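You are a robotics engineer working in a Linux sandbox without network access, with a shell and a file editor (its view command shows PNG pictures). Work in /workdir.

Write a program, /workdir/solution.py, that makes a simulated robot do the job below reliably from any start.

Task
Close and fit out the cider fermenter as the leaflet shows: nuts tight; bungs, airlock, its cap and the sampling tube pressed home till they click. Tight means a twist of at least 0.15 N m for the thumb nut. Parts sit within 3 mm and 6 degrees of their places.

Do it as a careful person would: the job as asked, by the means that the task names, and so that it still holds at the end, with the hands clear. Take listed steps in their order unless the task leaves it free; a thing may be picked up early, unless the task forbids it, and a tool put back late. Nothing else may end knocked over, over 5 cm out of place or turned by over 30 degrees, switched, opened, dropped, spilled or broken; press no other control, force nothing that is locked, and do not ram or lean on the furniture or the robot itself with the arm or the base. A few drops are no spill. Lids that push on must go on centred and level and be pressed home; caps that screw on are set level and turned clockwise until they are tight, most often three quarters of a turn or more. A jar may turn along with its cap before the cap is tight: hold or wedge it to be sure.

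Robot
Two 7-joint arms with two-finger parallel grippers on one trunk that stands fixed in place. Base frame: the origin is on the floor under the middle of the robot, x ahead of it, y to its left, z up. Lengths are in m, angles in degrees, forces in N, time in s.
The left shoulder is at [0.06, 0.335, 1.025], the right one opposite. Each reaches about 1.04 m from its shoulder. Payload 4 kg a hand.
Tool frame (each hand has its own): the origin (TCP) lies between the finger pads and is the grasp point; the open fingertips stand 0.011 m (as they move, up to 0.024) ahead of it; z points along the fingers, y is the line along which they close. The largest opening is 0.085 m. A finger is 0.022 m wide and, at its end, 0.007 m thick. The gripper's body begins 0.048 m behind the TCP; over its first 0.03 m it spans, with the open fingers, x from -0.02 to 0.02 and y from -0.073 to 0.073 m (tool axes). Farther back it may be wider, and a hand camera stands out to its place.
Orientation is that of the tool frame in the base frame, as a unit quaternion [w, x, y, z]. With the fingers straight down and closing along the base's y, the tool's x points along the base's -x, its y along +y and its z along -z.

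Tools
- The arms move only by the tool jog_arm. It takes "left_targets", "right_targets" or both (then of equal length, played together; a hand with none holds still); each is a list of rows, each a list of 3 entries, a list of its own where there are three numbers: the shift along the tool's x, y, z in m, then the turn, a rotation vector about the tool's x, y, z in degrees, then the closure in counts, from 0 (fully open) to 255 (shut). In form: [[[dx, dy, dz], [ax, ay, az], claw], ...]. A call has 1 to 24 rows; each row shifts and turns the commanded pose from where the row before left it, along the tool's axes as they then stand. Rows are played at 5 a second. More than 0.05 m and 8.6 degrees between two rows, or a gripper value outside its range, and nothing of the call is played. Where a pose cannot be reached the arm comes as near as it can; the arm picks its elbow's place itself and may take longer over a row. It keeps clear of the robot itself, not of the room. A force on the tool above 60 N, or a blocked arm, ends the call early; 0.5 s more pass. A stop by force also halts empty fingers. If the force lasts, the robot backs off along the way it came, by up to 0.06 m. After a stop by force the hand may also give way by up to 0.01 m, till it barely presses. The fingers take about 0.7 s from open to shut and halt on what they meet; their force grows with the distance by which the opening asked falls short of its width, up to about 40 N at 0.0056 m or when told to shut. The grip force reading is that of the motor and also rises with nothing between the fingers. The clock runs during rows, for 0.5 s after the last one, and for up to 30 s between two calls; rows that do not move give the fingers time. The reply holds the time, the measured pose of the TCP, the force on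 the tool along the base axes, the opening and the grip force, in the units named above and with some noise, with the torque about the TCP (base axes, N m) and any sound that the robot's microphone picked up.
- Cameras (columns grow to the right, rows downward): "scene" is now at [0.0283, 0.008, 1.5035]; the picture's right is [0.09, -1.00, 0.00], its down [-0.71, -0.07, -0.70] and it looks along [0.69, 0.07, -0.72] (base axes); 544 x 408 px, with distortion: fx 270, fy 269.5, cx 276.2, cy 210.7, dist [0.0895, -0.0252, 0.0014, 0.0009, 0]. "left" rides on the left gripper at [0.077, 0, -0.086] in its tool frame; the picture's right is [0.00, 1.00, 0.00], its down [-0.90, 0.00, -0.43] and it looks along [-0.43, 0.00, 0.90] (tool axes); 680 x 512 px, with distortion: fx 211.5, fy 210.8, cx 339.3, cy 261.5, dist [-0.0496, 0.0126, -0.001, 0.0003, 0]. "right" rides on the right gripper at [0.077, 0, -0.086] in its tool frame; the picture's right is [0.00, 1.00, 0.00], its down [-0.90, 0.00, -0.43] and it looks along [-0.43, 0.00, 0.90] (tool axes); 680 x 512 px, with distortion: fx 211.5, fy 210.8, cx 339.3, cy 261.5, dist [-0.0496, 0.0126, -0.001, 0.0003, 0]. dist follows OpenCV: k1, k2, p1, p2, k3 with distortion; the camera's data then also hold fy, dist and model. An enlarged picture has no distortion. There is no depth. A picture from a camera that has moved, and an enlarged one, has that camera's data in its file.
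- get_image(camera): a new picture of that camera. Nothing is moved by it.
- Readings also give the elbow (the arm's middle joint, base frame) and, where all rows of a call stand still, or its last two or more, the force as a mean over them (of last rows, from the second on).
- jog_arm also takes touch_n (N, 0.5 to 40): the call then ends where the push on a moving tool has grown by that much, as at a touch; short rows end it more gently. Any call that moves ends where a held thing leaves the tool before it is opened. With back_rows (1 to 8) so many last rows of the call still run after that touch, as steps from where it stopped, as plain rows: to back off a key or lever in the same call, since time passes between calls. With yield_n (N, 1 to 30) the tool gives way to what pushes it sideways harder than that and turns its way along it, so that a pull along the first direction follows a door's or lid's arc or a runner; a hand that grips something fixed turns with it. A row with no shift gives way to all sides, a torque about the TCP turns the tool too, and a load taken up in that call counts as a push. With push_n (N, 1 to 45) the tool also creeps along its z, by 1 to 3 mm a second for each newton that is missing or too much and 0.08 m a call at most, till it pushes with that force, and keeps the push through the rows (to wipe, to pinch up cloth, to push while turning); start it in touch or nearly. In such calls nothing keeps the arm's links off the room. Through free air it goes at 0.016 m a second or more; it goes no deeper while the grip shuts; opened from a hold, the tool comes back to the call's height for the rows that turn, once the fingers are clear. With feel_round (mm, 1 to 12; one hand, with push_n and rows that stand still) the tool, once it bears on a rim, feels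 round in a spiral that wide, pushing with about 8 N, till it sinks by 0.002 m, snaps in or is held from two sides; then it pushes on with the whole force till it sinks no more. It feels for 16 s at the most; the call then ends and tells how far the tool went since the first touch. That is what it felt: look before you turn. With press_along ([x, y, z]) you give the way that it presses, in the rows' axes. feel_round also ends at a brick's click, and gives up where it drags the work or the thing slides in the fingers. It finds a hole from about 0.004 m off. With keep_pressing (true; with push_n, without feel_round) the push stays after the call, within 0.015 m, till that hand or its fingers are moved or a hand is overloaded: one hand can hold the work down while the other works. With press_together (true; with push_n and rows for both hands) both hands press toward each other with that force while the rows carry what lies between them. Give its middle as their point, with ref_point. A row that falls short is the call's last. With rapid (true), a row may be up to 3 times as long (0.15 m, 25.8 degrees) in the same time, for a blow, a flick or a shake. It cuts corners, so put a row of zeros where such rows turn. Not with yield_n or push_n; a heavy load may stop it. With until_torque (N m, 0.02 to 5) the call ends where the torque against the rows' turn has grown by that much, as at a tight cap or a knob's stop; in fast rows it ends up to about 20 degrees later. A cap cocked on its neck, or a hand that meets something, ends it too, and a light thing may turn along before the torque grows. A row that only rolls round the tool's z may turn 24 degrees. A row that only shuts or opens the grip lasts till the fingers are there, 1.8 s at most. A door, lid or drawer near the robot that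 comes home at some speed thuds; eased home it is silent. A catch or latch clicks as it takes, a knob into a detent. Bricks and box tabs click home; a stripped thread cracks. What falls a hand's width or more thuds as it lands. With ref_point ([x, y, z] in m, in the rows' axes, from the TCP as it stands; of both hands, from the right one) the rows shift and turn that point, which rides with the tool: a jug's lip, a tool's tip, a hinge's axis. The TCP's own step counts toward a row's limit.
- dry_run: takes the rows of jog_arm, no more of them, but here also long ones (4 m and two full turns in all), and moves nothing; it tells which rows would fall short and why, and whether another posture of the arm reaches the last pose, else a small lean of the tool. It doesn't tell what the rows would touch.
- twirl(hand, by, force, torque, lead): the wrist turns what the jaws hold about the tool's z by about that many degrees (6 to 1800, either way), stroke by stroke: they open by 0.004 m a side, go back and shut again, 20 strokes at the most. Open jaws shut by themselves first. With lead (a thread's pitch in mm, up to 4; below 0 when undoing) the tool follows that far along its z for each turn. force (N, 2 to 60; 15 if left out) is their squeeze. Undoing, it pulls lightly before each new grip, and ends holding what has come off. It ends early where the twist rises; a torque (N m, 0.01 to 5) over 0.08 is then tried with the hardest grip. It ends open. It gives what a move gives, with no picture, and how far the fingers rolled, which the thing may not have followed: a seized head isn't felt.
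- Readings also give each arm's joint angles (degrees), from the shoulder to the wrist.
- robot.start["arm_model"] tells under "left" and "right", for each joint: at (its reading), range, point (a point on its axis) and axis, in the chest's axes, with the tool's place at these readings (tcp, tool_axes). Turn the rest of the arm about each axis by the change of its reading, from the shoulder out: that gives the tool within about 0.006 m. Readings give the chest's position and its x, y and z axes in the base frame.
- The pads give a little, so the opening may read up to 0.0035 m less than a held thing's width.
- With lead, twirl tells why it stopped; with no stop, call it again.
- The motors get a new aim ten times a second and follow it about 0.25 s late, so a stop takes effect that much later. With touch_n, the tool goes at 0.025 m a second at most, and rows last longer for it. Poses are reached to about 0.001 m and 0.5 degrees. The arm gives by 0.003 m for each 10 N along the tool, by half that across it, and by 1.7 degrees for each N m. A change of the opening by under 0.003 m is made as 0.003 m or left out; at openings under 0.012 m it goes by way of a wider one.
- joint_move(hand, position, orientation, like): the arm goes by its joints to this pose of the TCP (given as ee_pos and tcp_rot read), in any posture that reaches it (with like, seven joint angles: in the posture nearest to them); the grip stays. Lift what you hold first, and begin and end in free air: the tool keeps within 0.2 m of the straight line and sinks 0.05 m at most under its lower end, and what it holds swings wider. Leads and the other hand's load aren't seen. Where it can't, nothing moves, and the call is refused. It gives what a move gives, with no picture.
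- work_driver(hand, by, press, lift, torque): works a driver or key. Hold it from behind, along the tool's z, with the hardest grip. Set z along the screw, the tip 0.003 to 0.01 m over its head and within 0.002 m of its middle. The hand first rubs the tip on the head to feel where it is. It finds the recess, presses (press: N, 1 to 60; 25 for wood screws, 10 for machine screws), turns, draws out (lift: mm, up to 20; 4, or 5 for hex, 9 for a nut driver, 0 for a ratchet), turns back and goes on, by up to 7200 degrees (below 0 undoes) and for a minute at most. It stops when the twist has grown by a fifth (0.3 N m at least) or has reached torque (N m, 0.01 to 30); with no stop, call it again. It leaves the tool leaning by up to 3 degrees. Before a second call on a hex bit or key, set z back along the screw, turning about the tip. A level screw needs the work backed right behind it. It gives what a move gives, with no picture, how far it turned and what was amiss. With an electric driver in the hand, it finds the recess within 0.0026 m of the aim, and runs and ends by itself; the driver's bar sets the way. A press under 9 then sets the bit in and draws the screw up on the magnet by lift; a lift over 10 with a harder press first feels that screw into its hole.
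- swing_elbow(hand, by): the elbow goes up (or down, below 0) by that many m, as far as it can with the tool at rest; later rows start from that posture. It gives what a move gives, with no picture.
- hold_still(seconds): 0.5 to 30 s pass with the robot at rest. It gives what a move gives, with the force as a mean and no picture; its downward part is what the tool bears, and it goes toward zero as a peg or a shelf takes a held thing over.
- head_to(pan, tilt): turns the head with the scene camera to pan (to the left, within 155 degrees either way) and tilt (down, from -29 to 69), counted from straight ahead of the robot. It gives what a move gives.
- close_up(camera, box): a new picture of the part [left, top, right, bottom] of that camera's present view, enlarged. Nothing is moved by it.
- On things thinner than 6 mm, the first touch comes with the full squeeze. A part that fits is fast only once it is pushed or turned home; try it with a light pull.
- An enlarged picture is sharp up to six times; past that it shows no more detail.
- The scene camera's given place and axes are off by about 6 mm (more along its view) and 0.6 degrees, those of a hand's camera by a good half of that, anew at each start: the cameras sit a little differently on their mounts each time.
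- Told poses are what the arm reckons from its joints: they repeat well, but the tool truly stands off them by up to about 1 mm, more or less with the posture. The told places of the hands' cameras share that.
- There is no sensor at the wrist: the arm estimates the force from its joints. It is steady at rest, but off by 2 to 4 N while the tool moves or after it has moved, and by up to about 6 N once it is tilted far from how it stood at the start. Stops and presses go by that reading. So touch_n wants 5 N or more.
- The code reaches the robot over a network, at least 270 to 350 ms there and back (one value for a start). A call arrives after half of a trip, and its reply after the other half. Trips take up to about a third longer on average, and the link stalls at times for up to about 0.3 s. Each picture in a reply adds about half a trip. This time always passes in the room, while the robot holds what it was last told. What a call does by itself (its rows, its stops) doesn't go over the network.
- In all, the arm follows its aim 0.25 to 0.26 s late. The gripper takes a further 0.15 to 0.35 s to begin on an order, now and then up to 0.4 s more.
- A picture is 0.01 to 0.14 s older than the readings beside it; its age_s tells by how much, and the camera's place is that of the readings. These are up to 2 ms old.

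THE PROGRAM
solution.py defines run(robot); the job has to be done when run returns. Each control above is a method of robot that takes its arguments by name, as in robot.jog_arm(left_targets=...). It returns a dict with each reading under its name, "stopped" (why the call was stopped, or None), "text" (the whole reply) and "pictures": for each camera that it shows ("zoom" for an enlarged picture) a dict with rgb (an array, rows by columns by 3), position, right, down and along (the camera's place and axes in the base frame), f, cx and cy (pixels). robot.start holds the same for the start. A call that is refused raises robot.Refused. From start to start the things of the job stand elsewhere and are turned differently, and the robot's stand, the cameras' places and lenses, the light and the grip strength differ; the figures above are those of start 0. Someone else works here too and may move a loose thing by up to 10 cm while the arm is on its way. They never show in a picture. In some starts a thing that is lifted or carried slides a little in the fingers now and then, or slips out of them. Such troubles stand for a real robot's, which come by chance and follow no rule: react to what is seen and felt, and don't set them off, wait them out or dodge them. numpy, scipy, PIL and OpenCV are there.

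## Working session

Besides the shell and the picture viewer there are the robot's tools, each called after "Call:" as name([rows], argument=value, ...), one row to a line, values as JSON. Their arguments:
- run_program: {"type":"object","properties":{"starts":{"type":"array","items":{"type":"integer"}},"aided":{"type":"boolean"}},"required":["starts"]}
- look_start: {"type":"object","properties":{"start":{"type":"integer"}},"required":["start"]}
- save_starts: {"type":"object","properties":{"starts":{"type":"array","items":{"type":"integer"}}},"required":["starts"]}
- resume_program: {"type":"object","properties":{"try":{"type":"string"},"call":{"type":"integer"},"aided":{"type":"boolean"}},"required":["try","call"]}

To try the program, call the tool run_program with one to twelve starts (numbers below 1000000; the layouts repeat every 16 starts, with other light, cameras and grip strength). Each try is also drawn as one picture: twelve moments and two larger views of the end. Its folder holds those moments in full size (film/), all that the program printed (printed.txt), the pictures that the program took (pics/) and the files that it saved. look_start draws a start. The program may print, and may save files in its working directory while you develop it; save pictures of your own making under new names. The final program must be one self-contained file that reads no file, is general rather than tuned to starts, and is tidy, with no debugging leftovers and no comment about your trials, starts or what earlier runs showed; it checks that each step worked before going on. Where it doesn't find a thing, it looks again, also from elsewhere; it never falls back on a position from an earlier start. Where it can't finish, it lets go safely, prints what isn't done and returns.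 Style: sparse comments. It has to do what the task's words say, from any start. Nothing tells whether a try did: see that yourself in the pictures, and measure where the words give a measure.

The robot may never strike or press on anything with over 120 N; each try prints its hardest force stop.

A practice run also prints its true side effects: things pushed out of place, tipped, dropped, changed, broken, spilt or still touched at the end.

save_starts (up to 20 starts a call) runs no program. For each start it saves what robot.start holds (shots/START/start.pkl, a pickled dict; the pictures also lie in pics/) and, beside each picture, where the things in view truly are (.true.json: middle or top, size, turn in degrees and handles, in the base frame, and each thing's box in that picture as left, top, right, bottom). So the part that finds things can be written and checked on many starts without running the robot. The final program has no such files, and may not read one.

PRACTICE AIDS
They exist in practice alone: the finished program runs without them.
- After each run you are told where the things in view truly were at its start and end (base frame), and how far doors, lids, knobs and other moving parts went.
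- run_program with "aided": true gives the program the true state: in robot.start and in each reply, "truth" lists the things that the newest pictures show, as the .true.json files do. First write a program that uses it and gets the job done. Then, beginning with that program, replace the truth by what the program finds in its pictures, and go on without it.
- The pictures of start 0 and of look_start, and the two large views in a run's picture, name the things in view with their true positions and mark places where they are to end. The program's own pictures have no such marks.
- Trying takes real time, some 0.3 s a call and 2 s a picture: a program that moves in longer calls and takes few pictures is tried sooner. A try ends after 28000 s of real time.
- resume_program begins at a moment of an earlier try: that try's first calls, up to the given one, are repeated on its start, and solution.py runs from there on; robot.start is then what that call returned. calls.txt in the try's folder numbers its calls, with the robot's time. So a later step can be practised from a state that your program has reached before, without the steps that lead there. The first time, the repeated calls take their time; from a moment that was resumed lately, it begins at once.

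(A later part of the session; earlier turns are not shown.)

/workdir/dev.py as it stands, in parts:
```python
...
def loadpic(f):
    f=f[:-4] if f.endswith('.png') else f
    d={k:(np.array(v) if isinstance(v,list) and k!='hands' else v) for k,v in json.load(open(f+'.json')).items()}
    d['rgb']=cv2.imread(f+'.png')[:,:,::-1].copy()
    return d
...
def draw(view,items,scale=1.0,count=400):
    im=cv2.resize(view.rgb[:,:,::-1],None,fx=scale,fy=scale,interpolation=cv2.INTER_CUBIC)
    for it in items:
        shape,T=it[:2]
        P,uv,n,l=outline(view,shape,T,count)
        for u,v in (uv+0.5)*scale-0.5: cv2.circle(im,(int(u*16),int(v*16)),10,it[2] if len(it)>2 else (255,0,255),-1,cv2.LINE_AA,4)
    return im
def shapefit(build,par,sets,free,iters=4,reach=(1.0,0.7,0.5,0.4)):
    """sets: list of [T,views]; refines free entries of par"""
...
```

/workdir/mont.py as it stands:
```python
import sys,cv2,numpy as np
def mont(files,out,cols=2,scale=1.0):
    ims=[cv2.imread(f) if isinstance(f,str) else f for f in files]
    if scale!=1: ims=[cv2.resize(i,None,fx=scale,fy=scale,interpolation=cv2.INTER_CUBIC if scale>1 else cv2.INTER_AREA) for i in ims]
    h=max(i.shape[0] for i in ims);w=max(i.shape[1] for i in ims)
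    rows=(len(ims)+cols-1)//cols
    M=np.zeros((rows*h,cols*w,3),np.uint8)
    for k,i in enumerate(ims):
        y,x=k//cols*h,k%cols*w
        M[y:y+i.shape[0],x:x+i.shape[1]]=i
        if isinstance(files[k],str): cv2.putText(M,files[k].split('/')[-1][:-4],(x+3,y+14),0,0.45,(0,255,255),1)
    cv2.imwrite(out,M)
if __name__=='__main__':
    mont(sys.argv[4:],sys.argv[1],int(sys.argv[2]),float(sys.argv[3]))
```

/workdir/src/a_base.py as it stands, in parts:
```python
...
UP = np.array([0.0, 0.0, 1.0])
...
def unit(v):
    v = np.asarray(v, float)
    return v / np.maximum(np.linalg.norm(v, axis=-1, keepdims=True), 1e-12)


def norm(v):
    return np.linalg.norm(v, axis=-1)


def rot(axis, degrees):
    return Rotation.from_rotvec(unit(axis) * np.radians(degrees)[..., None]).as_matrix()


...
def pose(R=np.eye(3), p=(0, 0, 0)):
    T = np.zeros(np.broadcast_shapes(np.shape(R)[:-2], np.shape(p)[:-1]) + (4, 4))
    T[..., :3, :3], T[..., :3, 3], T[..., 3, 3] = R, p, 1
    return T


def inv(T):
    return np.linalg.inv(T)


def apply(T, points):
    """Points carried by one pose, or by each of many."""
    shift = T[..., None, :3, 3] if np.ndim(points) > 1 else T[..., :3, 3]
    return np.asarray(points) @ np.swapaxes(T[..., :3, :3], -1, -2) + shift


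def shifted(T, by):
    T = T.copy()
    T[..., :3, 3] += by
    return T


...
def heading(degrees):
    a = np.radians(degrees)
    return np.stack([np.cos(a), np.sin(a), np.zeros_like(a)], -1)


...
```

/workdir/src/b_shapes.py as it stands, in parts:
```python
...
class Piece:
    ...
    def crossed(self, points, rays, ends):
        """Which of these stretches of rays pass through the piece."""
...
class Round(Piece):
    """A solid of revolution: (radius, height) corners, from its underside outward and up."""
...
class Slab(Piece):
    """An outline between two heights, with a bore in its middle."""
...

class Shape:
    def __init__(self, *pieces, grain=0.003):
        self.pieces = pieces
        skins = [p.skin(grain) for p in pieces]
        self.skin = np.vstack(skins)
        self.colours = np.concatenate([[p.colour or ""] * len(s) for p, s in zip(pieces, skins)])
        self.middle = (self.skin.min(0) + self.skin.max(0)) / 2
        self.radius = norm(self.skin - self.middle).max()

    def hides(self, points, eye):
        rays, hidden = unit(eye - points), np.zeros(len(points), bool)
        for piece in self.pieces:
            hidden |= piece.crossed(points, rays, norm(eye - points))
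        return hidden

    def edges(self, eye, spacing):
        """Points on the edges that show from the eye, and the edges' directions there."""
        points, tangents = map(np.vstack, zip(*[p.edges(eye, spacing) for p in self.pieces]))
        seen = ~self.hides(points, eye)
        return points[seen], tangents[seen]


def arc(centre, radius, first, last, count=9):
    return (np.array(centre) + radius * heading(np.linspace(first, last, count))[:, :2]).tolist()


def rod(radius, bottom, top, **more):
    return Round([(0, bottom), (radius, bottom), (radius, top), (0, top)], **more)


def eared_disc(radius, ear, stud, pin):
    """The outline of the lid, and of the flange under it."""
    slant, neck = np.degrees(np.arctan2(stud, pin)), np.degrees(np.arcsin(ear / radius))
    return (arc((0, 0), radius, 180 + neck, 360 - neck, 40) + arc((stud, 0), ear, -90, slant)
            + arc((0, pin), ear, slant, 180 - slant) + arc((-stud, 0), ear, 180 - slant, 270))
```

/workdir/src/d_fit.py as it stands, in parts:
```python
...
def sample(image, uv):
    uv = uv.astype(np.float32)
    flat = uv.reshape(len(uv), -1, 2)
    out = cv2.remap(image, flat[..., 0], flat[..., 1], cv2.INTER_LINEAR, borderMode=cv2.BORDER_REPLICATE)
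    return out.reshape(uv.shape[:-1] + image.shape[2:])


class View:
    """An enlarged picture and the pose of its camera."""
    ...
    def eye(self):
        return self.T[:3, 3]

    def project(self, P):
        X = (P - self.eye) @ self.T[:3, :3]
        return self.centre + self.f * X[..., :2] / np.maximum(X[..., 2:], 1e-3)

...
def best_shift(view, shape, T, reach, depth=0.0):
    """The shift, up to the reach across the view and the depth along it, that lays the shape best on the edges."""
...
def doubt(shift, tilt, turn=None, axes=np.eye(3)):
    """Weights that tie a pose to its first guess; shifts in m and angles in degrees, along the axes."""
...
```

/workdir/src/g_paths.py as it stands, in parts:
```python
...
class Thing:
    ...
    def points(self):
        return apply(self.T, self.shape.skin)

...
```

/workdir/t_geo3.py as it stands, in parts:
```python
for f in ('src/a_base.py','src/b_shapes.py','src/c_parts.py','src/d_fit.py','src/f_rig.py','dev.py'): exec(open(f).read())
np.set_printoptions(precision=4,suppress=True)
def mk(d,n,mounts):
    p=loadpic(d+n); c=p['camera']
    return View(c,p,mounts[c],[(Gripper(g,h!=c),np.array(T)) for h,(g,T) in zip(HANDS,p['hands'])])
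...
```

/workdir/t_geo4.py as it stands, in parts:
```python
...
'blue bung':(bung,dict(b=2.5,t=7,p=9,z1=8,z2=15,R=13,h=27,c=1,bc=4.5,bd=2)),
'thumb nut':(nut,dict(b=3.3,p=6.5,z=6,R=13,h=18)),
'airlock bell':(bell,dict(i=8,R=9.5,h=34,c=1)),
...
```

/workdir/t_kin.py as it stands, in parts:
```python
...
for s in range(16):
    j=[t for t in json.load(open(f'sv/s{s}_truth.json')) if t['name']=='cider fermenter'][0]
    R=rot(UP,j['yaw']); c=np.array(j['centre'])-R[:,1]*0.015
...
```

View /tmp/a.png

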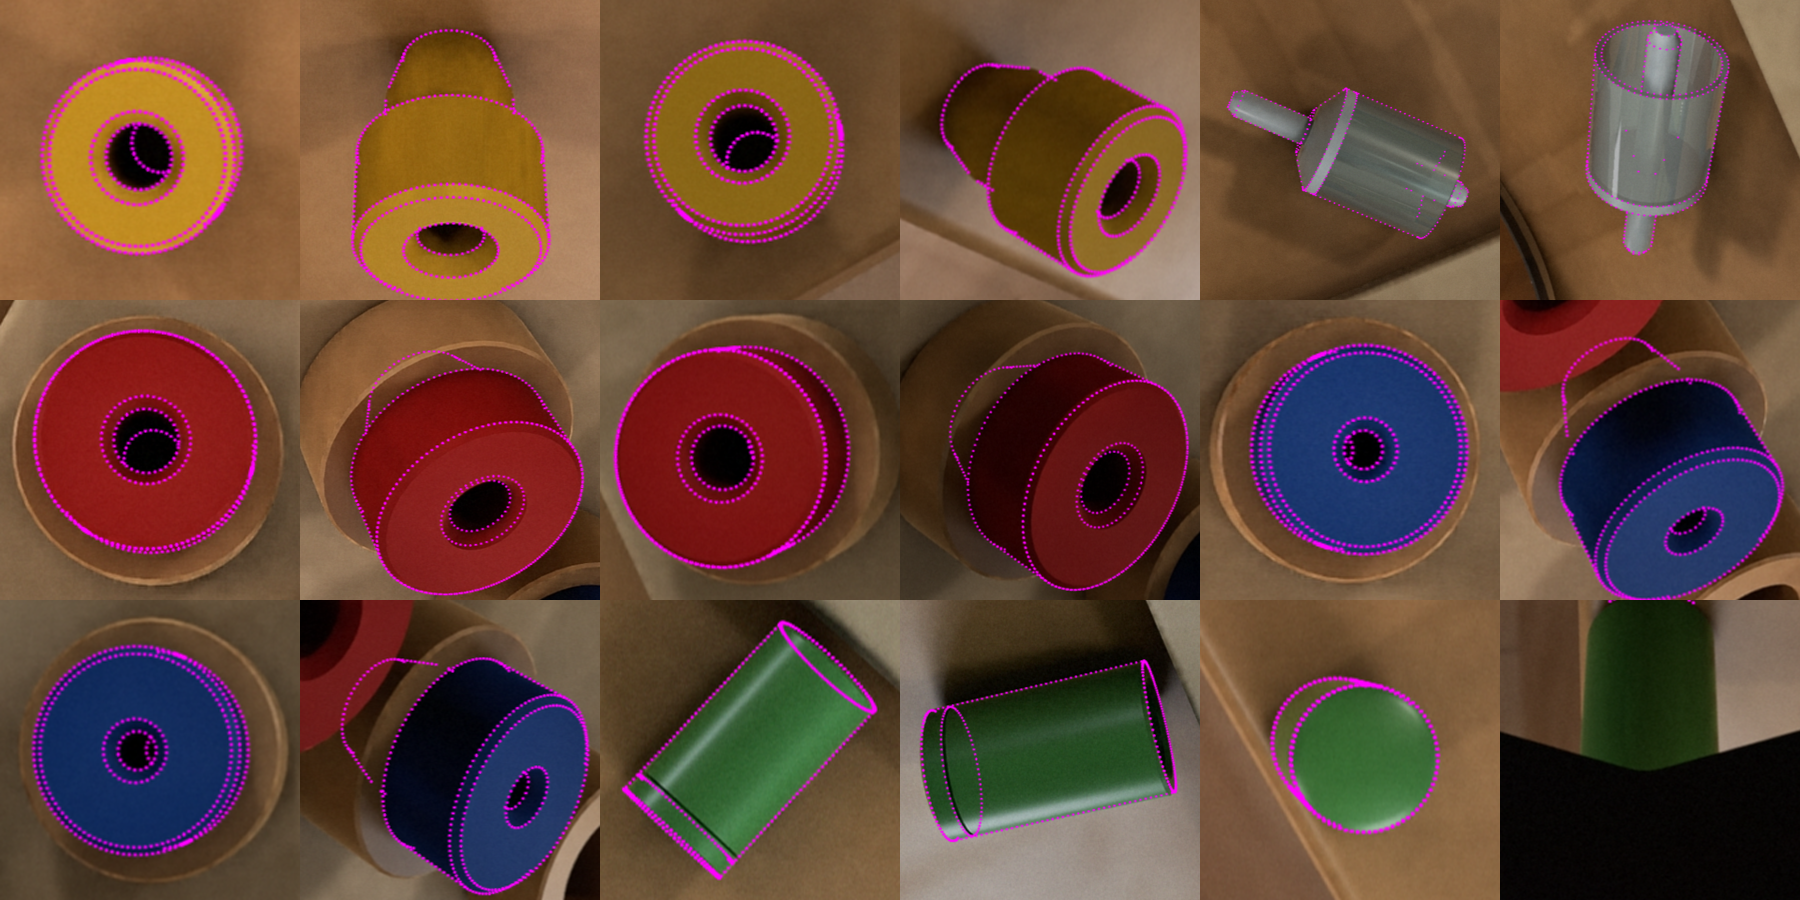

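```bash
cd /workdir && OMP_NUM_THREADS=1 python3 t_geo4.py 5 'thermometer' 'sampling tube' 'seal ring' 'airlock cap'
```

```text
thermometer 10 [0.516, -0.065, 0.798] 180 [ 0.5161 -0.065   0.7977] [0.7  0.65]
thermometer 14 [0.925, -0.136, 0.751] 81 [ 0.9253 -0.1358  0.7509] [0.38 0.37]
s=1.60(0.04) z1=95.70(0.15) n=5.43(1.00) z2=103.90(0.11) R=18.91(0.05)
s=1.54(1.00) z1=95.72(0.16) n=5.43(1.00) z2=103.87(0.10) R=18.92(0.05)
[ 0.5161 -0.065   0.7977] [0.68 0.62]
[ 0.9252 -0.1358  0.7508] [0.52 0.43]
sampling tube 10 [0.68, -0.196, 0.81] 0 [ 0.68   -0.1957  0.8098] [0.79 0.7 ]
sampling tube 14 [0.72, -0.12, 0.81] 0 [ 0.7203 -0.1203  0.8101] [0.8  0.75]
s=3.54(1.00) z1=88.02(0.23) R=8.02(0.03) z2=106.31(0.20) c=4.92(1.00) z3=109.10(0.20) n=3.61(1.00) z4=113.95(0.50) n2=2.60(1.00)
s=3.54(1.00) z1=88.59(0.22) R=8.01(0.03) z2=106.88(0.20) c=4.92(1.00) z3=109.73(0.20) n=3.61(1.00) z4=114.54(0.53) n2=2.60(1.00)
[ 0.68   -0.1957  0.8098] [0.81 0.73]
[ 0.7203 -0.1203  0.8101] [0.83 0.78]
seal ring 10 [0.824, -0.283, 0.754] 0 [ 0.8239 -0.2829  0.7537] [0.91 0.76]
seal ring 14 [0.83, -0.278, 0.754] 0 [ 0.8299 -0.2779  0.7538] [0.58 0.46]
i=50.42(0.11) R=60.48(0.13) h=8.55(0.05)
i=50.42(0.11) R=60.45(0.13) h=8.62(0.05)
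[ 0.8239 -0.2829  0.7535] [0.92 0.82]
[ 0.8299 -0.2779  0.7536] [0.6  0.51]
airlock cap 14 [0.595, -0.268, 0.762] 0 [ 0.595  -0.268   0.7619] [0.84 0.99]
i=16.50(1.00) R=19.50(1.00) c=1.42(0.03)
i=16.50(1.00) R=19.50(1.00) c=1.43(0.03)
[ 0.595  -0.268   0.7619] [0.85 0.99]
```

View /tmp/a.png

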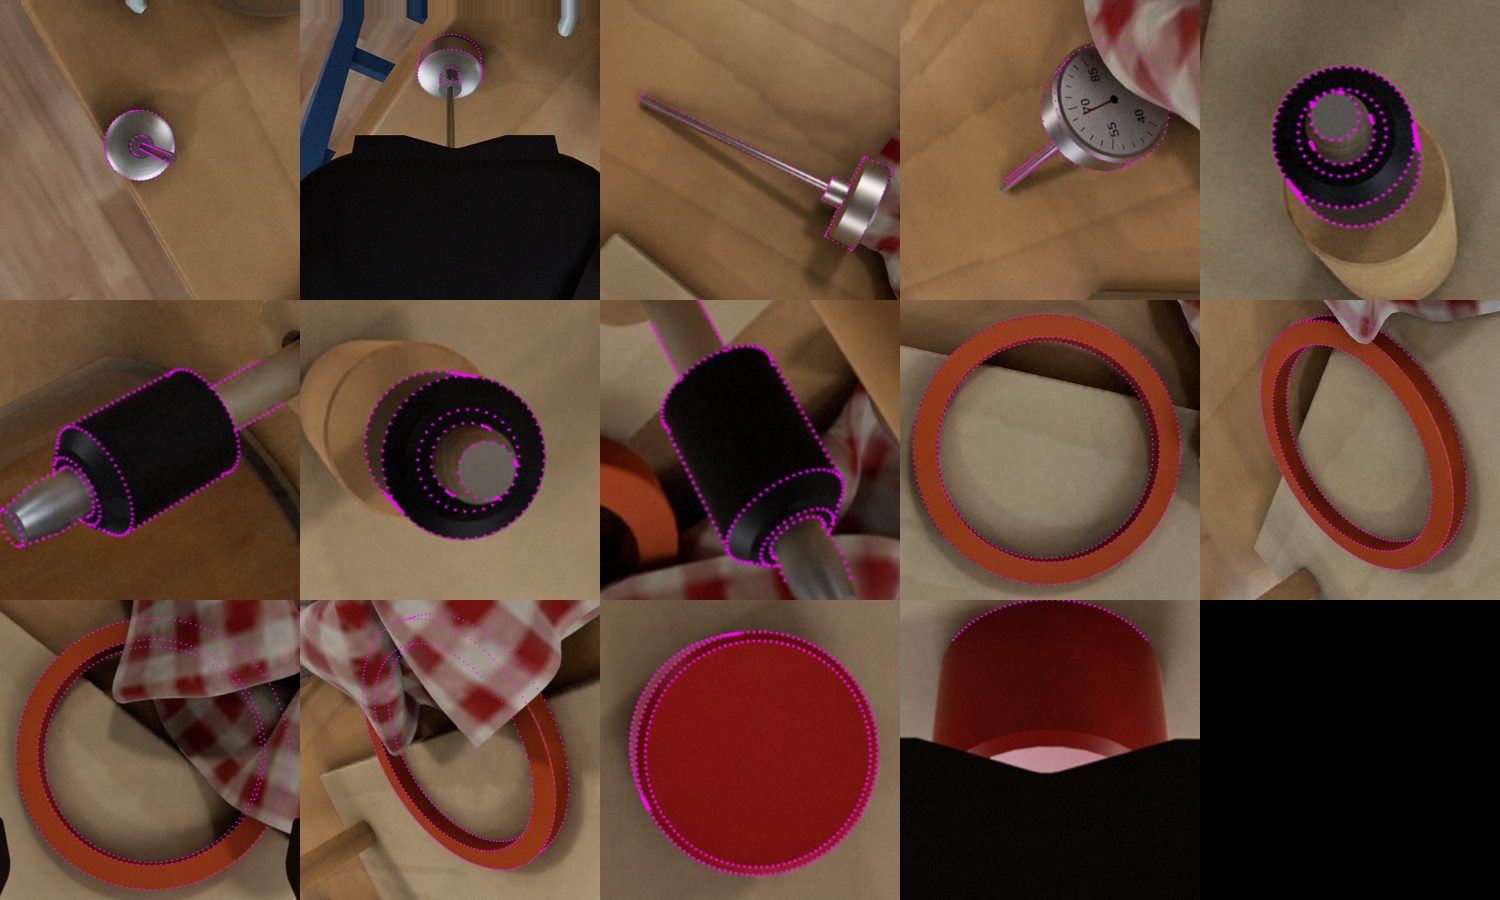

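```bash
cd /workdir && cat > t_geo5.py <<'E'
__name__='x'
exec(open('t_geo3.py').read())
def post(r,b,h,at): return Round([(b,10),(r,10),(r,h),(b,h)],at=at,quiet=(0,))
def rect(a,b,x=0,y=0): return [(x-a,y-b),(x+a,y-b),(x+a,y+b),(x-a,y+b)]
def air(p):
    return Shape(Slab(rect(p['a'],p['b']),0,10),post(p['r1'],p['b1'],p['h1'],(-95,0)),post(p['r2'],p['b2'],p['h2'],(p['x2'],p['y2'])),post(p['r3'],p['b3'],p['h3'],(p['x3'],p['y3'])),grain=0.01)
def lidb(p):
    return Shape(Slab(rect(p['a'],p['b']),0,10),*[post(p['r'+k],p['b'+k],p['h'],(p['x'+k],p['y'])) for k in '123'],grain=0.01)
A=dict(a=135,b=140,r1=12,b1=4.5,h1=75,r2=9,b2=3,h2=80,x2=-95,y2=90,r3=11,b3=5,h3=32,x3=-95,y3=-90)
L=dict(a=135,b=140,h=25,y=-95,x1=-104,x2=-52,x3=0,r1=19,r2=17,r3=15.5,b1=11,b2=9,b3=8)
ims=[]
for build,par,names in ((air,A,['airboard_0','airboard_1','sampling_tube12_0','sampling_tube12_1']),(lidb,L,['lidboard_0','lidboard_1','blue_bung8_0','blue_bung8_1'])):
  S=[]
  for s in (10,14):
    d=f'runs/006_start{s}/'; tr={t['name']:t for t in TR[s]}
    if build is air: t=tr['sampling tube']; R=rot(UP,t['yaw']); T=pose(R,np.array(t['centre'])+0.095*R[:,0])
    else:
        t=tr['blue bung']; R=rot(UP,t['yaw']); T=pose(R,np.array(t['centre'])+0.052*R[:,0]+0.095*R[:,1])
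        print([ (n,apply(inv(T),np.array(tr[n]['centre'])).round(4)[:2]) for n in ('red bung','blue bung','fermenter lid','lid board') if n in tr])
    T[2,3]=0.74
    V=[mk(d,n,M[s]) for n in names]
    S.append([T,V,doubt(0.0003,0.05,0.4)])
  for k in range(2): par=shapefit(build,par,S,list(par),reach=(6,4,3,2) if k==0 else (1.5,1,0.7,0.5))
  for T,V,W in S: ims+=[draw(v,[(build(par),T)],1.0,900) for v in (V[0],V[3])]
mont(ims,'/tmp/a.png',4,0.66)
E
OMP_NUM_THREADS=1 python3 t_geo5.py
```

```text
a=134.47(0.10) b=139.46(0.17) r1=10.83(0.05) b1=4.83(0.14) h1=76.31(0.23) r2=9.51(0.06) b2=2.34(0.13) h2=80.22(0.21) x2=-94.87(0.10) y2=90.00(0.18) r3=11.47(0.11) b3=4.90(0.20) h3=28.22(0.35) x3=-96.44(0.17) y3=-90.71(0.18)
a=134.71(0.10) b=139.63(0.17) r1=10.90(0.05) b1=4.95(1.00) h1=76.45(0.20) r2=9.60(0.06) b2=2.35(0.13) h2=80.35(0.18) x2=-94.81(0.09) y2=90.03(0.17) r3=11.81(0.10) b3=4.50(0.19) h3=27.81(0.35) x3=-96.82(0.17) y3=-91.03(0.19)
[('red bung', array([-0.104 , -0.0961])), ('blue bung', array([-0.052, -0.095])), ('fermenter lid', array([-0.0006,  0.0441]))]
[('red bung', array([-0.1042, -0.0946])), ('blue bung', array([-0.052, -0.095])), ('fermenter lid', array([0.0014, 0.0451])), ('lid board', array([0.0014, 0.001 ]))]
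a=134.81(0.20) b=139.79(0.20) h=25.23(0.12) y=-95.14(0.16) x1=-104.54(0.17) x2=-52.84(0.14) x3=-0.76(0.13) r1=18.84(0.05) r2=17.02(0.05) r3=15.76(0.05) b1=11.85(0.11) b2=12.57(0.09) b3=8.57(0.08)
a=134.60(0.17) b=139.65(0.18) h=25.67(0.11) y=-95.02(0.15) x1=-104.27(0.16) x2=-52.77(0.13) x3=-0.95(0.13) r1=18.84(1.00) r2=17.10(0.04) r3=15.71(0.04) b1=11.66(0.11) b2=12.93(0.05) b3=8.67(0.06)
```

View /tmp/a.png

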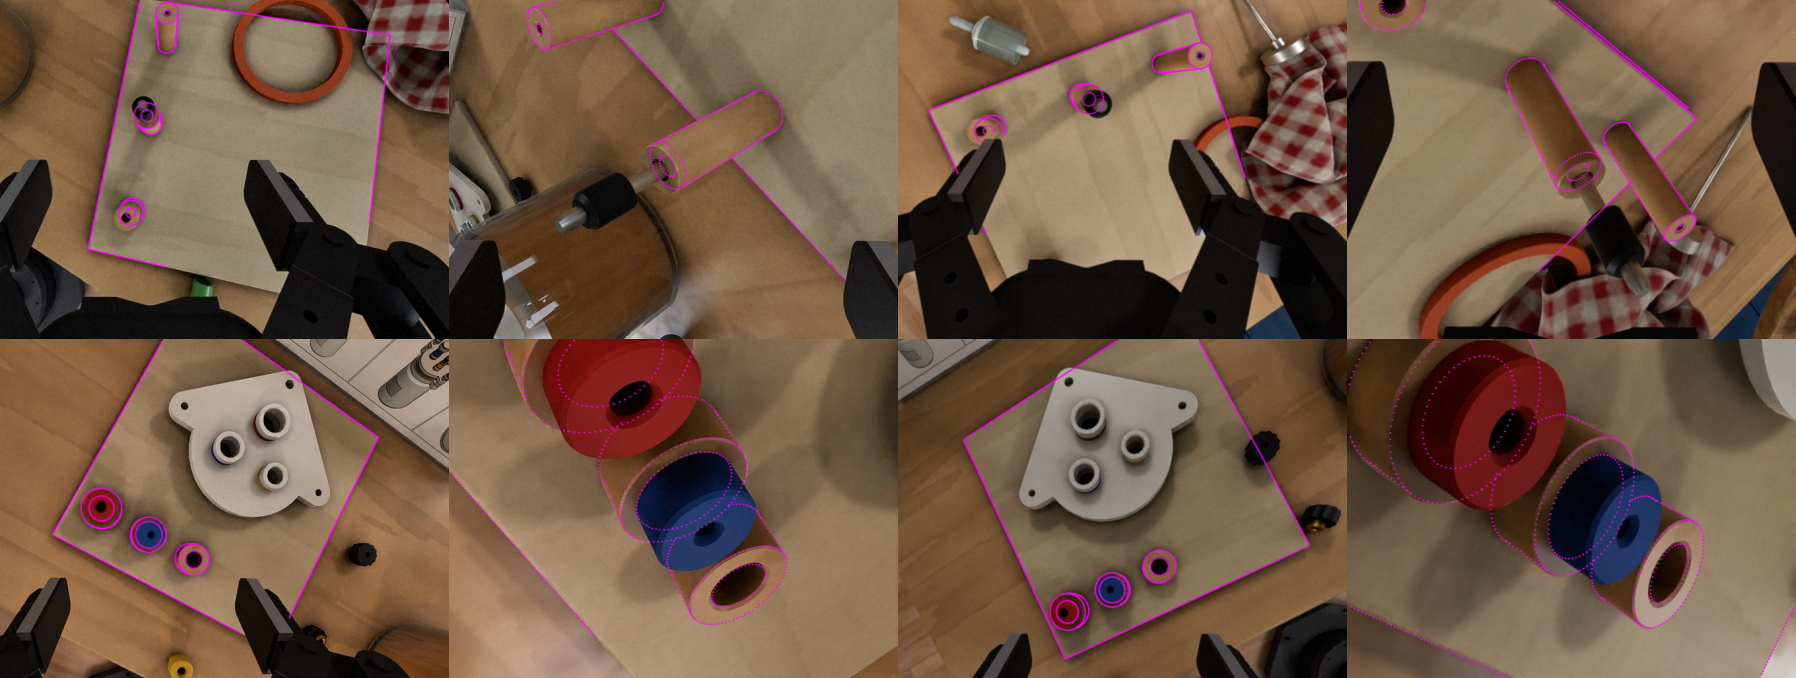

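```bash
cd /workdir
python3 mont.py /tmp/a.png 3 0.95 sv/s7_3.png sv/s7_4.png sv/s7_5.png sv/s7_0.png sv/s7_1.png sv/s7_2.png; grep -h "jog_arm" runs/006_start14/log.txt | cut -c1-400 | head -4; python3 -c "
import pickle;s=pickle.load(open('shots/0/start.pkl','rb'));print(s['arm_model']['left']['range'])"; cat sv/s7_0.json; cat runs/006_start14/truth.json | head -c 600; grep -c towel /tmp/all.txt
```

```text
#77 jog_arm left {} rows=2 t=148.0 p=[0.6006, 0.1002, 1.0799] q=[34, 16, 0, 95, 34, 39, -55] F=[-0.7, 1.2, -0.3] M=[0.04, 0.01, -0.18] gap=0.0852 gf=0.1 | 
#79 jog_arm left {} rows=2 t=150.3 p=[0.6001, 0.1002, 1.08] q=[34, 16, 0, 95, 34, 39, -55] F=[-0.4, 1.3, -0.5] M=[0.06, -0.08, -0.19] gap=0.03 gf=0.2 | 
#81 jog_arm left {} rows=2 t=152.6 p=[0.6, 0.1002, 1.08] q=[34, 16, 0, 95, 34, 39, -55] F=[-0.2, 1.1, -0.5] M=[0.09, -0.06, -0.18] gap=0.0 gf=32.2 | 
#83 jog_arm left {} rows=2 t=155.1 p=[0.6, 0.1002, 1.08] q=[34, 16, 0, 95, 34, 39, -55] F=[-0.4, 1.3, -0.7] M=[0.05, -0.11, -0.19] gap=0.0852 gf=0.2 | 
[[-175.0, 175.0], [-126.0, 126.0], [-175.0, 175.0], [2.0, 145.0], [-175.0, 175.0], [-117.0, 117.0], [-175.0, 175.0]]
{"position": [0.0267, -0.0001, 1.5002], "right": [-0.0015, -1.0, 0.0], "down": [-0.744, 0.0011, -0.6682], "along": [0.6682, -0.001, -0.744], "f": 1085.0, "cx": 755.1, "cy": 135.9, "age_s": 0.095}[{"name": "cider fermenter", "centre": [0.69, 0.145, 0.828], "size": [0.194, 0.164, 0.175], "yaw": -91.0, "tilt": 0, "foot_top_z": [0.74, 0.915]}, {"name": "seal ring", "centre": [0.83, -0.278, 0.754], "size": [0.12, 0.12, 0.009], "yaw": 120.0, "tilt": 0, "foot_top_z": [0.75, 0.759]}, {"name": "fermenter lid", "centre": [0.751, 0.426, 0.771], "size": [0.194, 0.159, 0.019], "yaw": -94.0, "tilt": 0, "foot_top_z": [0.762, 0.781]}, {"name": "airlock bell", "centre":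 [0.511, -0.228, 0.757], "size": [0.019, 0.019, 0.034], "yaw": -25.0, "tilt": 0, "foot_top_z": [0.74, 0.774]}, {"name": "thermometer",0
```

View /tmp/a.png

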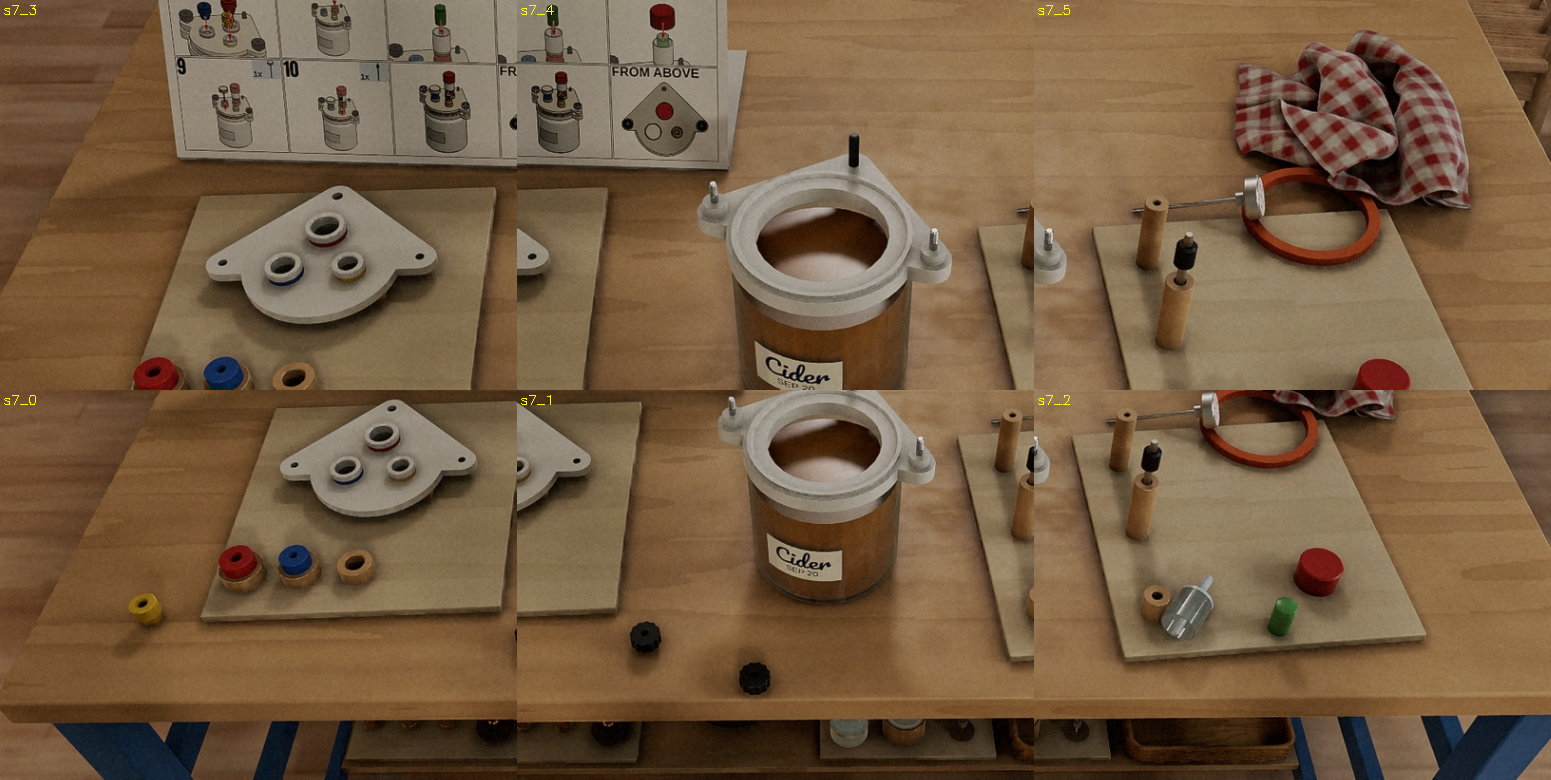

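```bash
cd /workdir && python3 - <<'E'
s=open('src/b_shapes.py').read()
a=s.index('class Shape:'); b=s.index('def arc(')
s=s[:a]+'''class Shape:
    def __init__(self, *pieces):
        self.pieces, self.skins = pieces, {}
        points = self.skin(0.004)
        self.middle = (points.min(0) + points.max(0)) / 2
        self.radius = norm(points - self.middle).max()
        self.height = points[:, 2].max()

    def skin(self, grain):
        if grain not in self.skins:
            self.skins[grain] = np.vstack([p.skin(grain) for p in self.pieces])
        return self.skins[grain]

    def hides(self, points, eye):
        rays, hidden = unit(eye - points), np.zeros(len(points), bool)
        near = norm(np.cross(self.middle - points, rays)) < self.radius
        if near.any():
            for piece in self.pieces:
                hidden[near] |= piece.crossed(points[near], rays[near], norm(eye - points[near]))
        return hidden

    def edges(self, eye, spacing):
        """Points on the edges that show from the eye, and the edges' directions there."""
        points, tangents = map(np.vstack, zip(*[p.edges(eye, spacing) for p in self.pieces]))
        seen = ~self.hides(points, eye)
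        return points[seen], tangents[seen]

    def patches(self, eye, count):
        """Points spread over the coloured faces that show from the eye, and their colours."""
        skins = [(p.skin(self.radius / 9), p.colour) for p in self.pieces if p.colour]
        points = np.vstack([s for s, _ in skins])
        colours = np.concatenate([[c] * len(s) for s, c in skins])
        order = np.random.default_rng(0).permutation(len(points))[:5 * count]
        points, colours = points[order], colours[order]
        seen = np.flatnonzero(~self.hides(points, eye))[:count]
        return points[seen], colours[seen]


class Group(Shape):
    """Shapes that stand fast together."""

    def __init__(self, members):
        self.members = members
        super().__init__()

    def skin(self, grain):
        return np.vstack([apply(T, shape.skin(grain)) for shape, T in self.members])

    def hides(self, points, eye):
        return np.any([shape.hides(apply(inv(T), points), apply(inv(T), eye)) for shape, T in self.members], 0)

    def edges(self, eye, spacing):
        found = [(shape.edges(apply(inv(T), eye), spacing), T) for shape, T in self.members]
        points = np.vstack([apply(T, p) for (p, _), T in found])
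        seen = ~self.hides(points, eye)
        return points[seen], np.vstack([d @ T[:3, :3].T for (_, d), T in found])[seen]


'''+s[b:]
open('src/b_shapes.py','w').write(s)
E
cat > src/c_parts.py <<'E'


# ---------------------------------------------------------------- the things of the job

SEAT, LID_LEVEL, STUD_TOP, BOARD = 0.1456, 0.1546, 0.172, 0.010
STUDS = np.array([[-0.083, 0, 0], [0.083, 0, 0]])
LID_PLATE, PORT_TOP, PLUG, BUNG_HEIGHT = 0.008, 0.0185, 0.014, 0.027
PORTS = {"red": (90, 16.5, 11.0), "blue": (210, 14.8, 9.4), "yellow": (330, 13.05, 7.7)}
BOARD_HALF = np.array([0.135, 0.14])
HOLDERS = {"red": (-105, 19, 11.5), "blue": (-53, 17, 9.9), "yellow": (-1, 15.7, 8.2)}
NUTS = ("first nut", "second nut")


def port_at(colour):
    return 0.031 * heading(float(PORTS[colour][0]))


def make_jar():
    flange = Slab(eared_disc(70, 14, 83, 80), 131.8, 145.6, "white", bore=62)
    rim = Round([(48.7, 131.8), (66, 131.8), (66, 148.6), (62.5, 148.6), (60.7, 146.6), (60.7, 145.6), (48.7, 145.6)],
                "white", quiet=(0, 1, 4), lines=[(66, 145.6)])
    pin = Round([(0, 145.6), (3.86, 145.6), (3.86, 172), (2.5, 175), (0, 175)], "black", (0, 80), quiet=(2,))
    pieces = [flange, rim, pin, rod(64, 0, 130, plain=True)]
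    for at in STUDS[:, :2] * 1000:
        stud = [(0, 154.6), (3, 154.6), (3, 170.4), (2, 171.9), (0, 171.9)]
        pieces += [rod(9, 145.6, 154.6, at=at), Round(stud, at=at, quiet=(2,), lines=[(3, 160.9)])]
    return Shape(*pieces)


def make_lid():
    pieces = [Slab(eared_disc(66, 14, 83, 80), 0, 8.1, "white")]
    for colour, (_, outer, inner) in PORTS.items():
        collar = [(inner, 8.1), (outer, 8.1), (outer, 18.5), (inner + 0.8, 18.5), (inner, 17.7)]
        pieces.append(Round(collar, at=port_at(colour)[:2] * 1000, quiet=(0, 3), lines=[(outer, 12.5)]))
    for at, r in (((-83, 0), 3.64), ((83, 0), 3.64), ((0, 80), 4.6)):
        pieces.append(Round([(r, 7), (r + 1, 7), (r + 1, 8.1), (r, 8.1)], at=at, quiet=(0, 1, 2)))
    return Shape(*pieces)


def make_board(*posts):
    corners = BOARD_HALF * [[-1, -1], [1, -1], [1, 1], [-1, 1]] * 1000
    pieces = [Round([(bore, 10), (r, 10), (r, top), (bore, top)], "wood", at, quiet=(0,)) for at, r, bore, top in posts]
    return Shape(Slab(corners, 0, 10, "board"), *pieces)


def make_bung(colour, head, bore):
    plug = PORTS[colour][2]
    profile = [(bore, 0), (plug - 1.8, 0), (plug, 6), (plug, 14), (head, 14), (head, 26), (head - 1, 27),
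               (bore + 1.5, 27), (bore, 25.1)]
    return Shape(Round(profile, colour, quiet=(0,)))


def make_shapes():
    nut = Shape(Round([(3.3, 0), (7, 0), (7, 6), (3.3, 6)], "brass", quiet=(3,)),
                Round([(3.3, 6), (12.9, 6), (12.9, 18), (3.3, 18)], "black", quiet=(0,)))
    body = [(0, 0), (2.4, 0), (4, 2.6), (4, 23), (6.7, 23), (16, 29), (16, 66), (14.5, 66), (14.5, 32), (4, 32),
            (4, 71.2), (2.6, 74), (0, 74)]
    shapes = {
        "jar": make_jar(),
        "lid board": make_board(*[((x, -95), r, bore, 25) for x, r, bore in HOLDERS.values()]),
        "airlock board": make_board(((-95, 0), 11, 4.5, 80), ((-95, 90), 9.6, 2.8, 80), ((-95, -90), 11.5, 4.8, 34)),
        "lid": make_lid(),
        "seal ring": Shape(Round([(50.3, 0), (60.2, 0), (60.2, 8.8), (50.3, 8.8)], "orange")),
        "airlock cap": Shape(Round([(16.4, 0), (19.5, 0), (19.5, 22.6), (18.1, 24), (0, 24), (0, 21), (16.4, 21)], "red")),
        "red bung": make_bung("red", 15, 4.45),
        "blue bung": make_bung("blue", 12.9, 2.4),
        "yellow bung": make_bung("yellow", 11.3, 3.9),
        "bell": Shape(Round([(8.4, 0), (9.6, 0), (9.6, 34), (0, 34), (0, 31), (8.4, 31)], "green", lines=[(9.6, 31)])),
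        "sampling tube": Shape(Round([(0, 0), (2.4, 0), (3.5, 2.5), (3.5, 88), (0, 88)], quiet=(3,)),
                               Round([(0, 88), (8, 88), (8, 107), (5, 110), (0, 110)], "black"),
                               Round([(0, 110), (3.6, 110), (3.6, 114.5), (2.6, 120), (0, 120)])),
        "airlock body": Shape(Round(body, "grey", quiet=(2, 8, 9, 10), lines=[(16, 32)])),
        "thermometer": Shape(rod(2, 0, 96), rod(5, 96, 104), rod(19, 104, 116, colour="metal")),
    }
    return {**shapes, **{name: nut for name in NUTS}}
E
sed -i 's/apply(self.T, self.shape.skin)/apply(self.T, self.shape.skin(0.004))/' src/g_paths.py
cat > t_col.py <<'E'
for f in ('src/a_base.py','src/b_shapes.py','src/c_parts.py','src/d_fit.py','src/f_rig.py','dev.py'): exec(open(f).read())
np.set_printoptions(precision=2,suppress=True,linewidth=200)
S=make_shapes()
NM={'cider fermenter':'jar','fermenter lid':'lid','airlock bell':'bell','thumb nut':'first nut'}
import collections; st=collections.defaultdict(list)
def feat(c): l=np.log(np.asarray(c,float)+6); return np.stack([l[...,0]-l[...,1],l[...,1]-l[...,2],l.max(-1)],-1)
for s in range(16):
    V=[View('scene',loadpic(f'sv/s{s}_{k}'),np.eye(4)) for k in range(6)]
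    tr=json.load(open(f'sv/s{s}_truth.json')); row={}
    tab=np.median(feat(np.vstack([v.rgb[::4,::4].reshape(-1,3) for v in V[3:]])),0)
    for t in tr:
        n=NM.get(t['name'],t['name'])
        if n in('jar','sampling tube') or 'board' in n or t['tilt']>5: continue
        sh=S[n]; R=rot(UP,t['yaw']); T=pose(R,np.array(t['centre'])-R@sh.middle)
        v=max(V,key=lambda v:-np.abs(v.project(T[:3,3])/v.size-0.5).max())
        T=shifted(T,best_shift(v,sh,T,0.02))
        P,c=sh.patches(apply(inv(T),v.eye),200); P=P[P[:,2]>sh.height*0.6] if n!='lid' else P
        row[n]=feat(sample(v.rgb,v.project(apply(T,P))[None])[0])
        if n=='lid': row['board']=feat(sample(v.rgb,v.project(apply(T,np.array([[x,-0.09,-0.012] for x in np.linspace(0,0.1,30)])))[None])[0])
    w=np.median(row['lid'],0); print(s,'white',w,'table',tab-w,'board',np.median(row['board'],0)-w)
    for n in row: st[n].append(row[n]-w)
for n in st: print(n,np.percentile(np.vstack(st[n]),[15,50,85],axis=0).T.tolist().__repr__()[:0],*np.percentile(np.vstack(st[n]),[15,50,85],axis=0).T)
E
OMP_NUM_THREADS=1 python3 t_col.py
```

```text
0 white [0.04 0.07 5.17] table [0.1  0.18 0.02] board [0.06 0.18 0.  ]
1 white [0.06 0.08 5.12] table [ 0.15  0.21 -0.09] board [ 0.09  0.2  -0.08]
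2 white [0.14 0.14 5.17] table [ 0.14  0.2  -0.02] board [ 0.09  0.19 -0.02]
3 white [0.04 0.07 5.15] table [0.15 0.2  0.  ] board [ 0.1  0.2 -0.1]
4 white [0.08 0.07 5.15] table [ 0.15  0.19 -0.07] board [ 0.08  0.18 -0.02]
5 white [0.02 0.08 5.23] table [ 0.13  0.2  -0.02] board [ 0.09  0.21 -0.04]
6 white [0.1  0.18 4.99] table [ 0.15  0.2  -0.05] board [ 0.1   0.21 -0.1 ]
7 white [0.07 0.12 5.01] table [ 0.15  0.2  -0.07] board [ 0.09  0.2  -0.11]
8 white [0.1  0.12 5.15] table [0.14 0.19 0.01] board [0.09 0.19 0.  ]
9 white [0.09 0.13 5.27] table [ 0.13  0.2  -0.1 ] board [ 0.11  0.21 -0.1 ]
10 white [0.05 0.06 5.09] table [ 0.17  0.2  -0.1 ] board [ 0.1   0.19 -0.14]
11 white [0.   0.09 5.08] table [ 0.13  0.19 -0.1 ] board [ 0.08  0.18 -0.05]
12 white [0.03 0.04 5.14] table [ 0.14  0.18 -0.11] board [ 0.09  0.19 -0.13]
13 white [0.06 0.17 5.11] table [ 0.13  0.2  -0.05] board [ 0.1   0.21 -0.09]
14 white [0.04 0.06 5.04] table [ 0.17  0.19 -0.1 ] board [ 0.1   0.19 -0.08]
15 white [0.01 0.05 5.23] table [ 0.12  0.18 -0.02] board [ 0.09  0.19 -0.07]
lid  [-0.02  0.    0.07] [-0.02  0.    0.1 ] [-0.45  0.    0.08]
board  [0.08 0.09 0.11] [0.18 0.19 0.21] [-0.13 -0.08 -0.02]
bell  [-0.57 -0.44 -0.07] [0.2  0.48 0.72] [-0.85 -0.36 -0.1 ]
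first nut  [0.   0.08 0.27] [-0.06  0.02  0.21] [-2.45 -1.62 -1.09]
red bung  [0.86 1.38 1.69] [-0.01  0.09  0.29] [-0.7  -0.37 -0.22]
blue bung  [-0.81 -0.65 -0.2 ] [-0.84 -0.72 -0.5 ] [-1.02 -0.61 -0.42]
yellow bung  [0.17 0.23 0.31] [0.77 1.12 1.48] [-0.44 -0.12  0.05]
seal ring  [0.38 0.73 1.  ] [0.18 0.48 0.62] [-0.69 -0.11  0.02]
airlock cap  [0.45 1.19 1.35] [-0.01  0.05  0.22] [-0.43 -0.18 -0.08]
```

```bash
cd /workdir && cat > t_col2.py <<'E'
exec(open('t_col.py').read().split('for s in range')[0])
L=[]
for n,pts in (('sv/s7_3',[(100,100),(600,300),(20,300),(400,350),(240,290),(300,60)]),('sv/s7_5',[(100,100),(450,300),(330,340),(125,260),(232,205),(260,130),(400,120)]),('sv/s7_2',[(160,240),(150,230),(400,320),(30,300),(200,200)]),
  ('runs/006_start14/airlock_body10_0',[(400,280),(220,200),(100,400),(600,480)]),('runs/006_start14/airlock_body10_1',[(340,250),(365,130),(550,300),(620,100)]),('runs/006_start14/thermometer4_1',[(440,220),(350,230),(30,150),(200,300),(500,30)]),('runs/006_start14/thumb_nut6_1',[(550,400),(100,100),(400,50),(320,290)]),('runs/006_start14/jarright0',[]),('runs/006_start10/airlock_body10_1',[(360,230),(100,100)])):
    p=loadpic(n); im=cv2.blur(p['rgb'],(7,7))
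    print(n,[(tuple(int(x) for x in im[min(y,len(im)-1),min(x,im.shape[1]-1)]),feat(im[min(y,len(im)-1),min(x,im.shape[1]-1)])[:2].round(2).tolist()) for x,y in pts])
E
python3 t_col2.py
```

```text
sv/s7_3 [((103, 72, 47), [0.33, 0.39]), ((132, 99, 64), [0.27, 0.41]), ((123, 86, 50), [0.34, 0.5]), ((128, 108, 77), [0.16, 0.32]), ((126, 114, 95), [0.1, 0.17]), ((127, 117, 104), [0.08, 0.11])]
sv/s7_5 [((148, 117, 79), [0.22, 0.37]), ((129, 94, 58), [0.3, 0.45]), ((144, 125, 96), [0.14, 0.25]), ((89, 59, 30), [0.38, 0.59]), ((119, 111, 102), [0.07, 0.08]), ((85, 58, 47), [0.35, 0.19]), ((114, 87, 74), [0.25, 0.15])]
sv/s7_2 [((109, 115, 104), [-0.05, 0.1]), ((98, 100, 90), [-0.02, 0.1]), ((152, 119, 76), [0.23, 0.42]), ((148, 114, 76), [0.25, 0.38]), ((146, 127, 98), [0.13, 0.25])]
runs/006_start14/airlock_body10_0 [((98, 103, 96), [-0.05, 0.07]), ((107, 107, 104), [0.0, 0.03]), ((119, 85, 51), [0.32, 0.47]), ((134, 114, 89), [0.15, 0.23])]
runs/006_start14/airlock_body10_1 [((122, 128, 122), [-0.05, 0.05]), ((159, 166, 167), [-0.04, -0.01]), ((105, 73, 45), [0.34, 0.44]), ((140, 120, 92), [0.15, 0.25])]
runs/006_start14/thermometer4_1 [((99, 91, 88), [0.08, 0.03]), ((86, 81, 75), [0.06, 0.07]), ((156, 126, 99), [0.2, 0.23]), ((140, 102, 64), [0.3, 0.43]), ((92, 67, 63), [0.29, 0.06])]
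runs/006_start14/thumb_nut6_1 [((163, 151, 146), [0.07, 0.03]), ((136, 116, 90), [0.15, 0.24]), ((138, 118, 92), [0.15, 0.24]), ((62, 33, 5), [0.56, 1.27])]
runs/006_start14/jarright0 []
runs/006_start10/airlock_body10_1 [((16, 14, 14), [0.1, 0.0]), ((138, 104, 70), [0.27, 0.37])]
```

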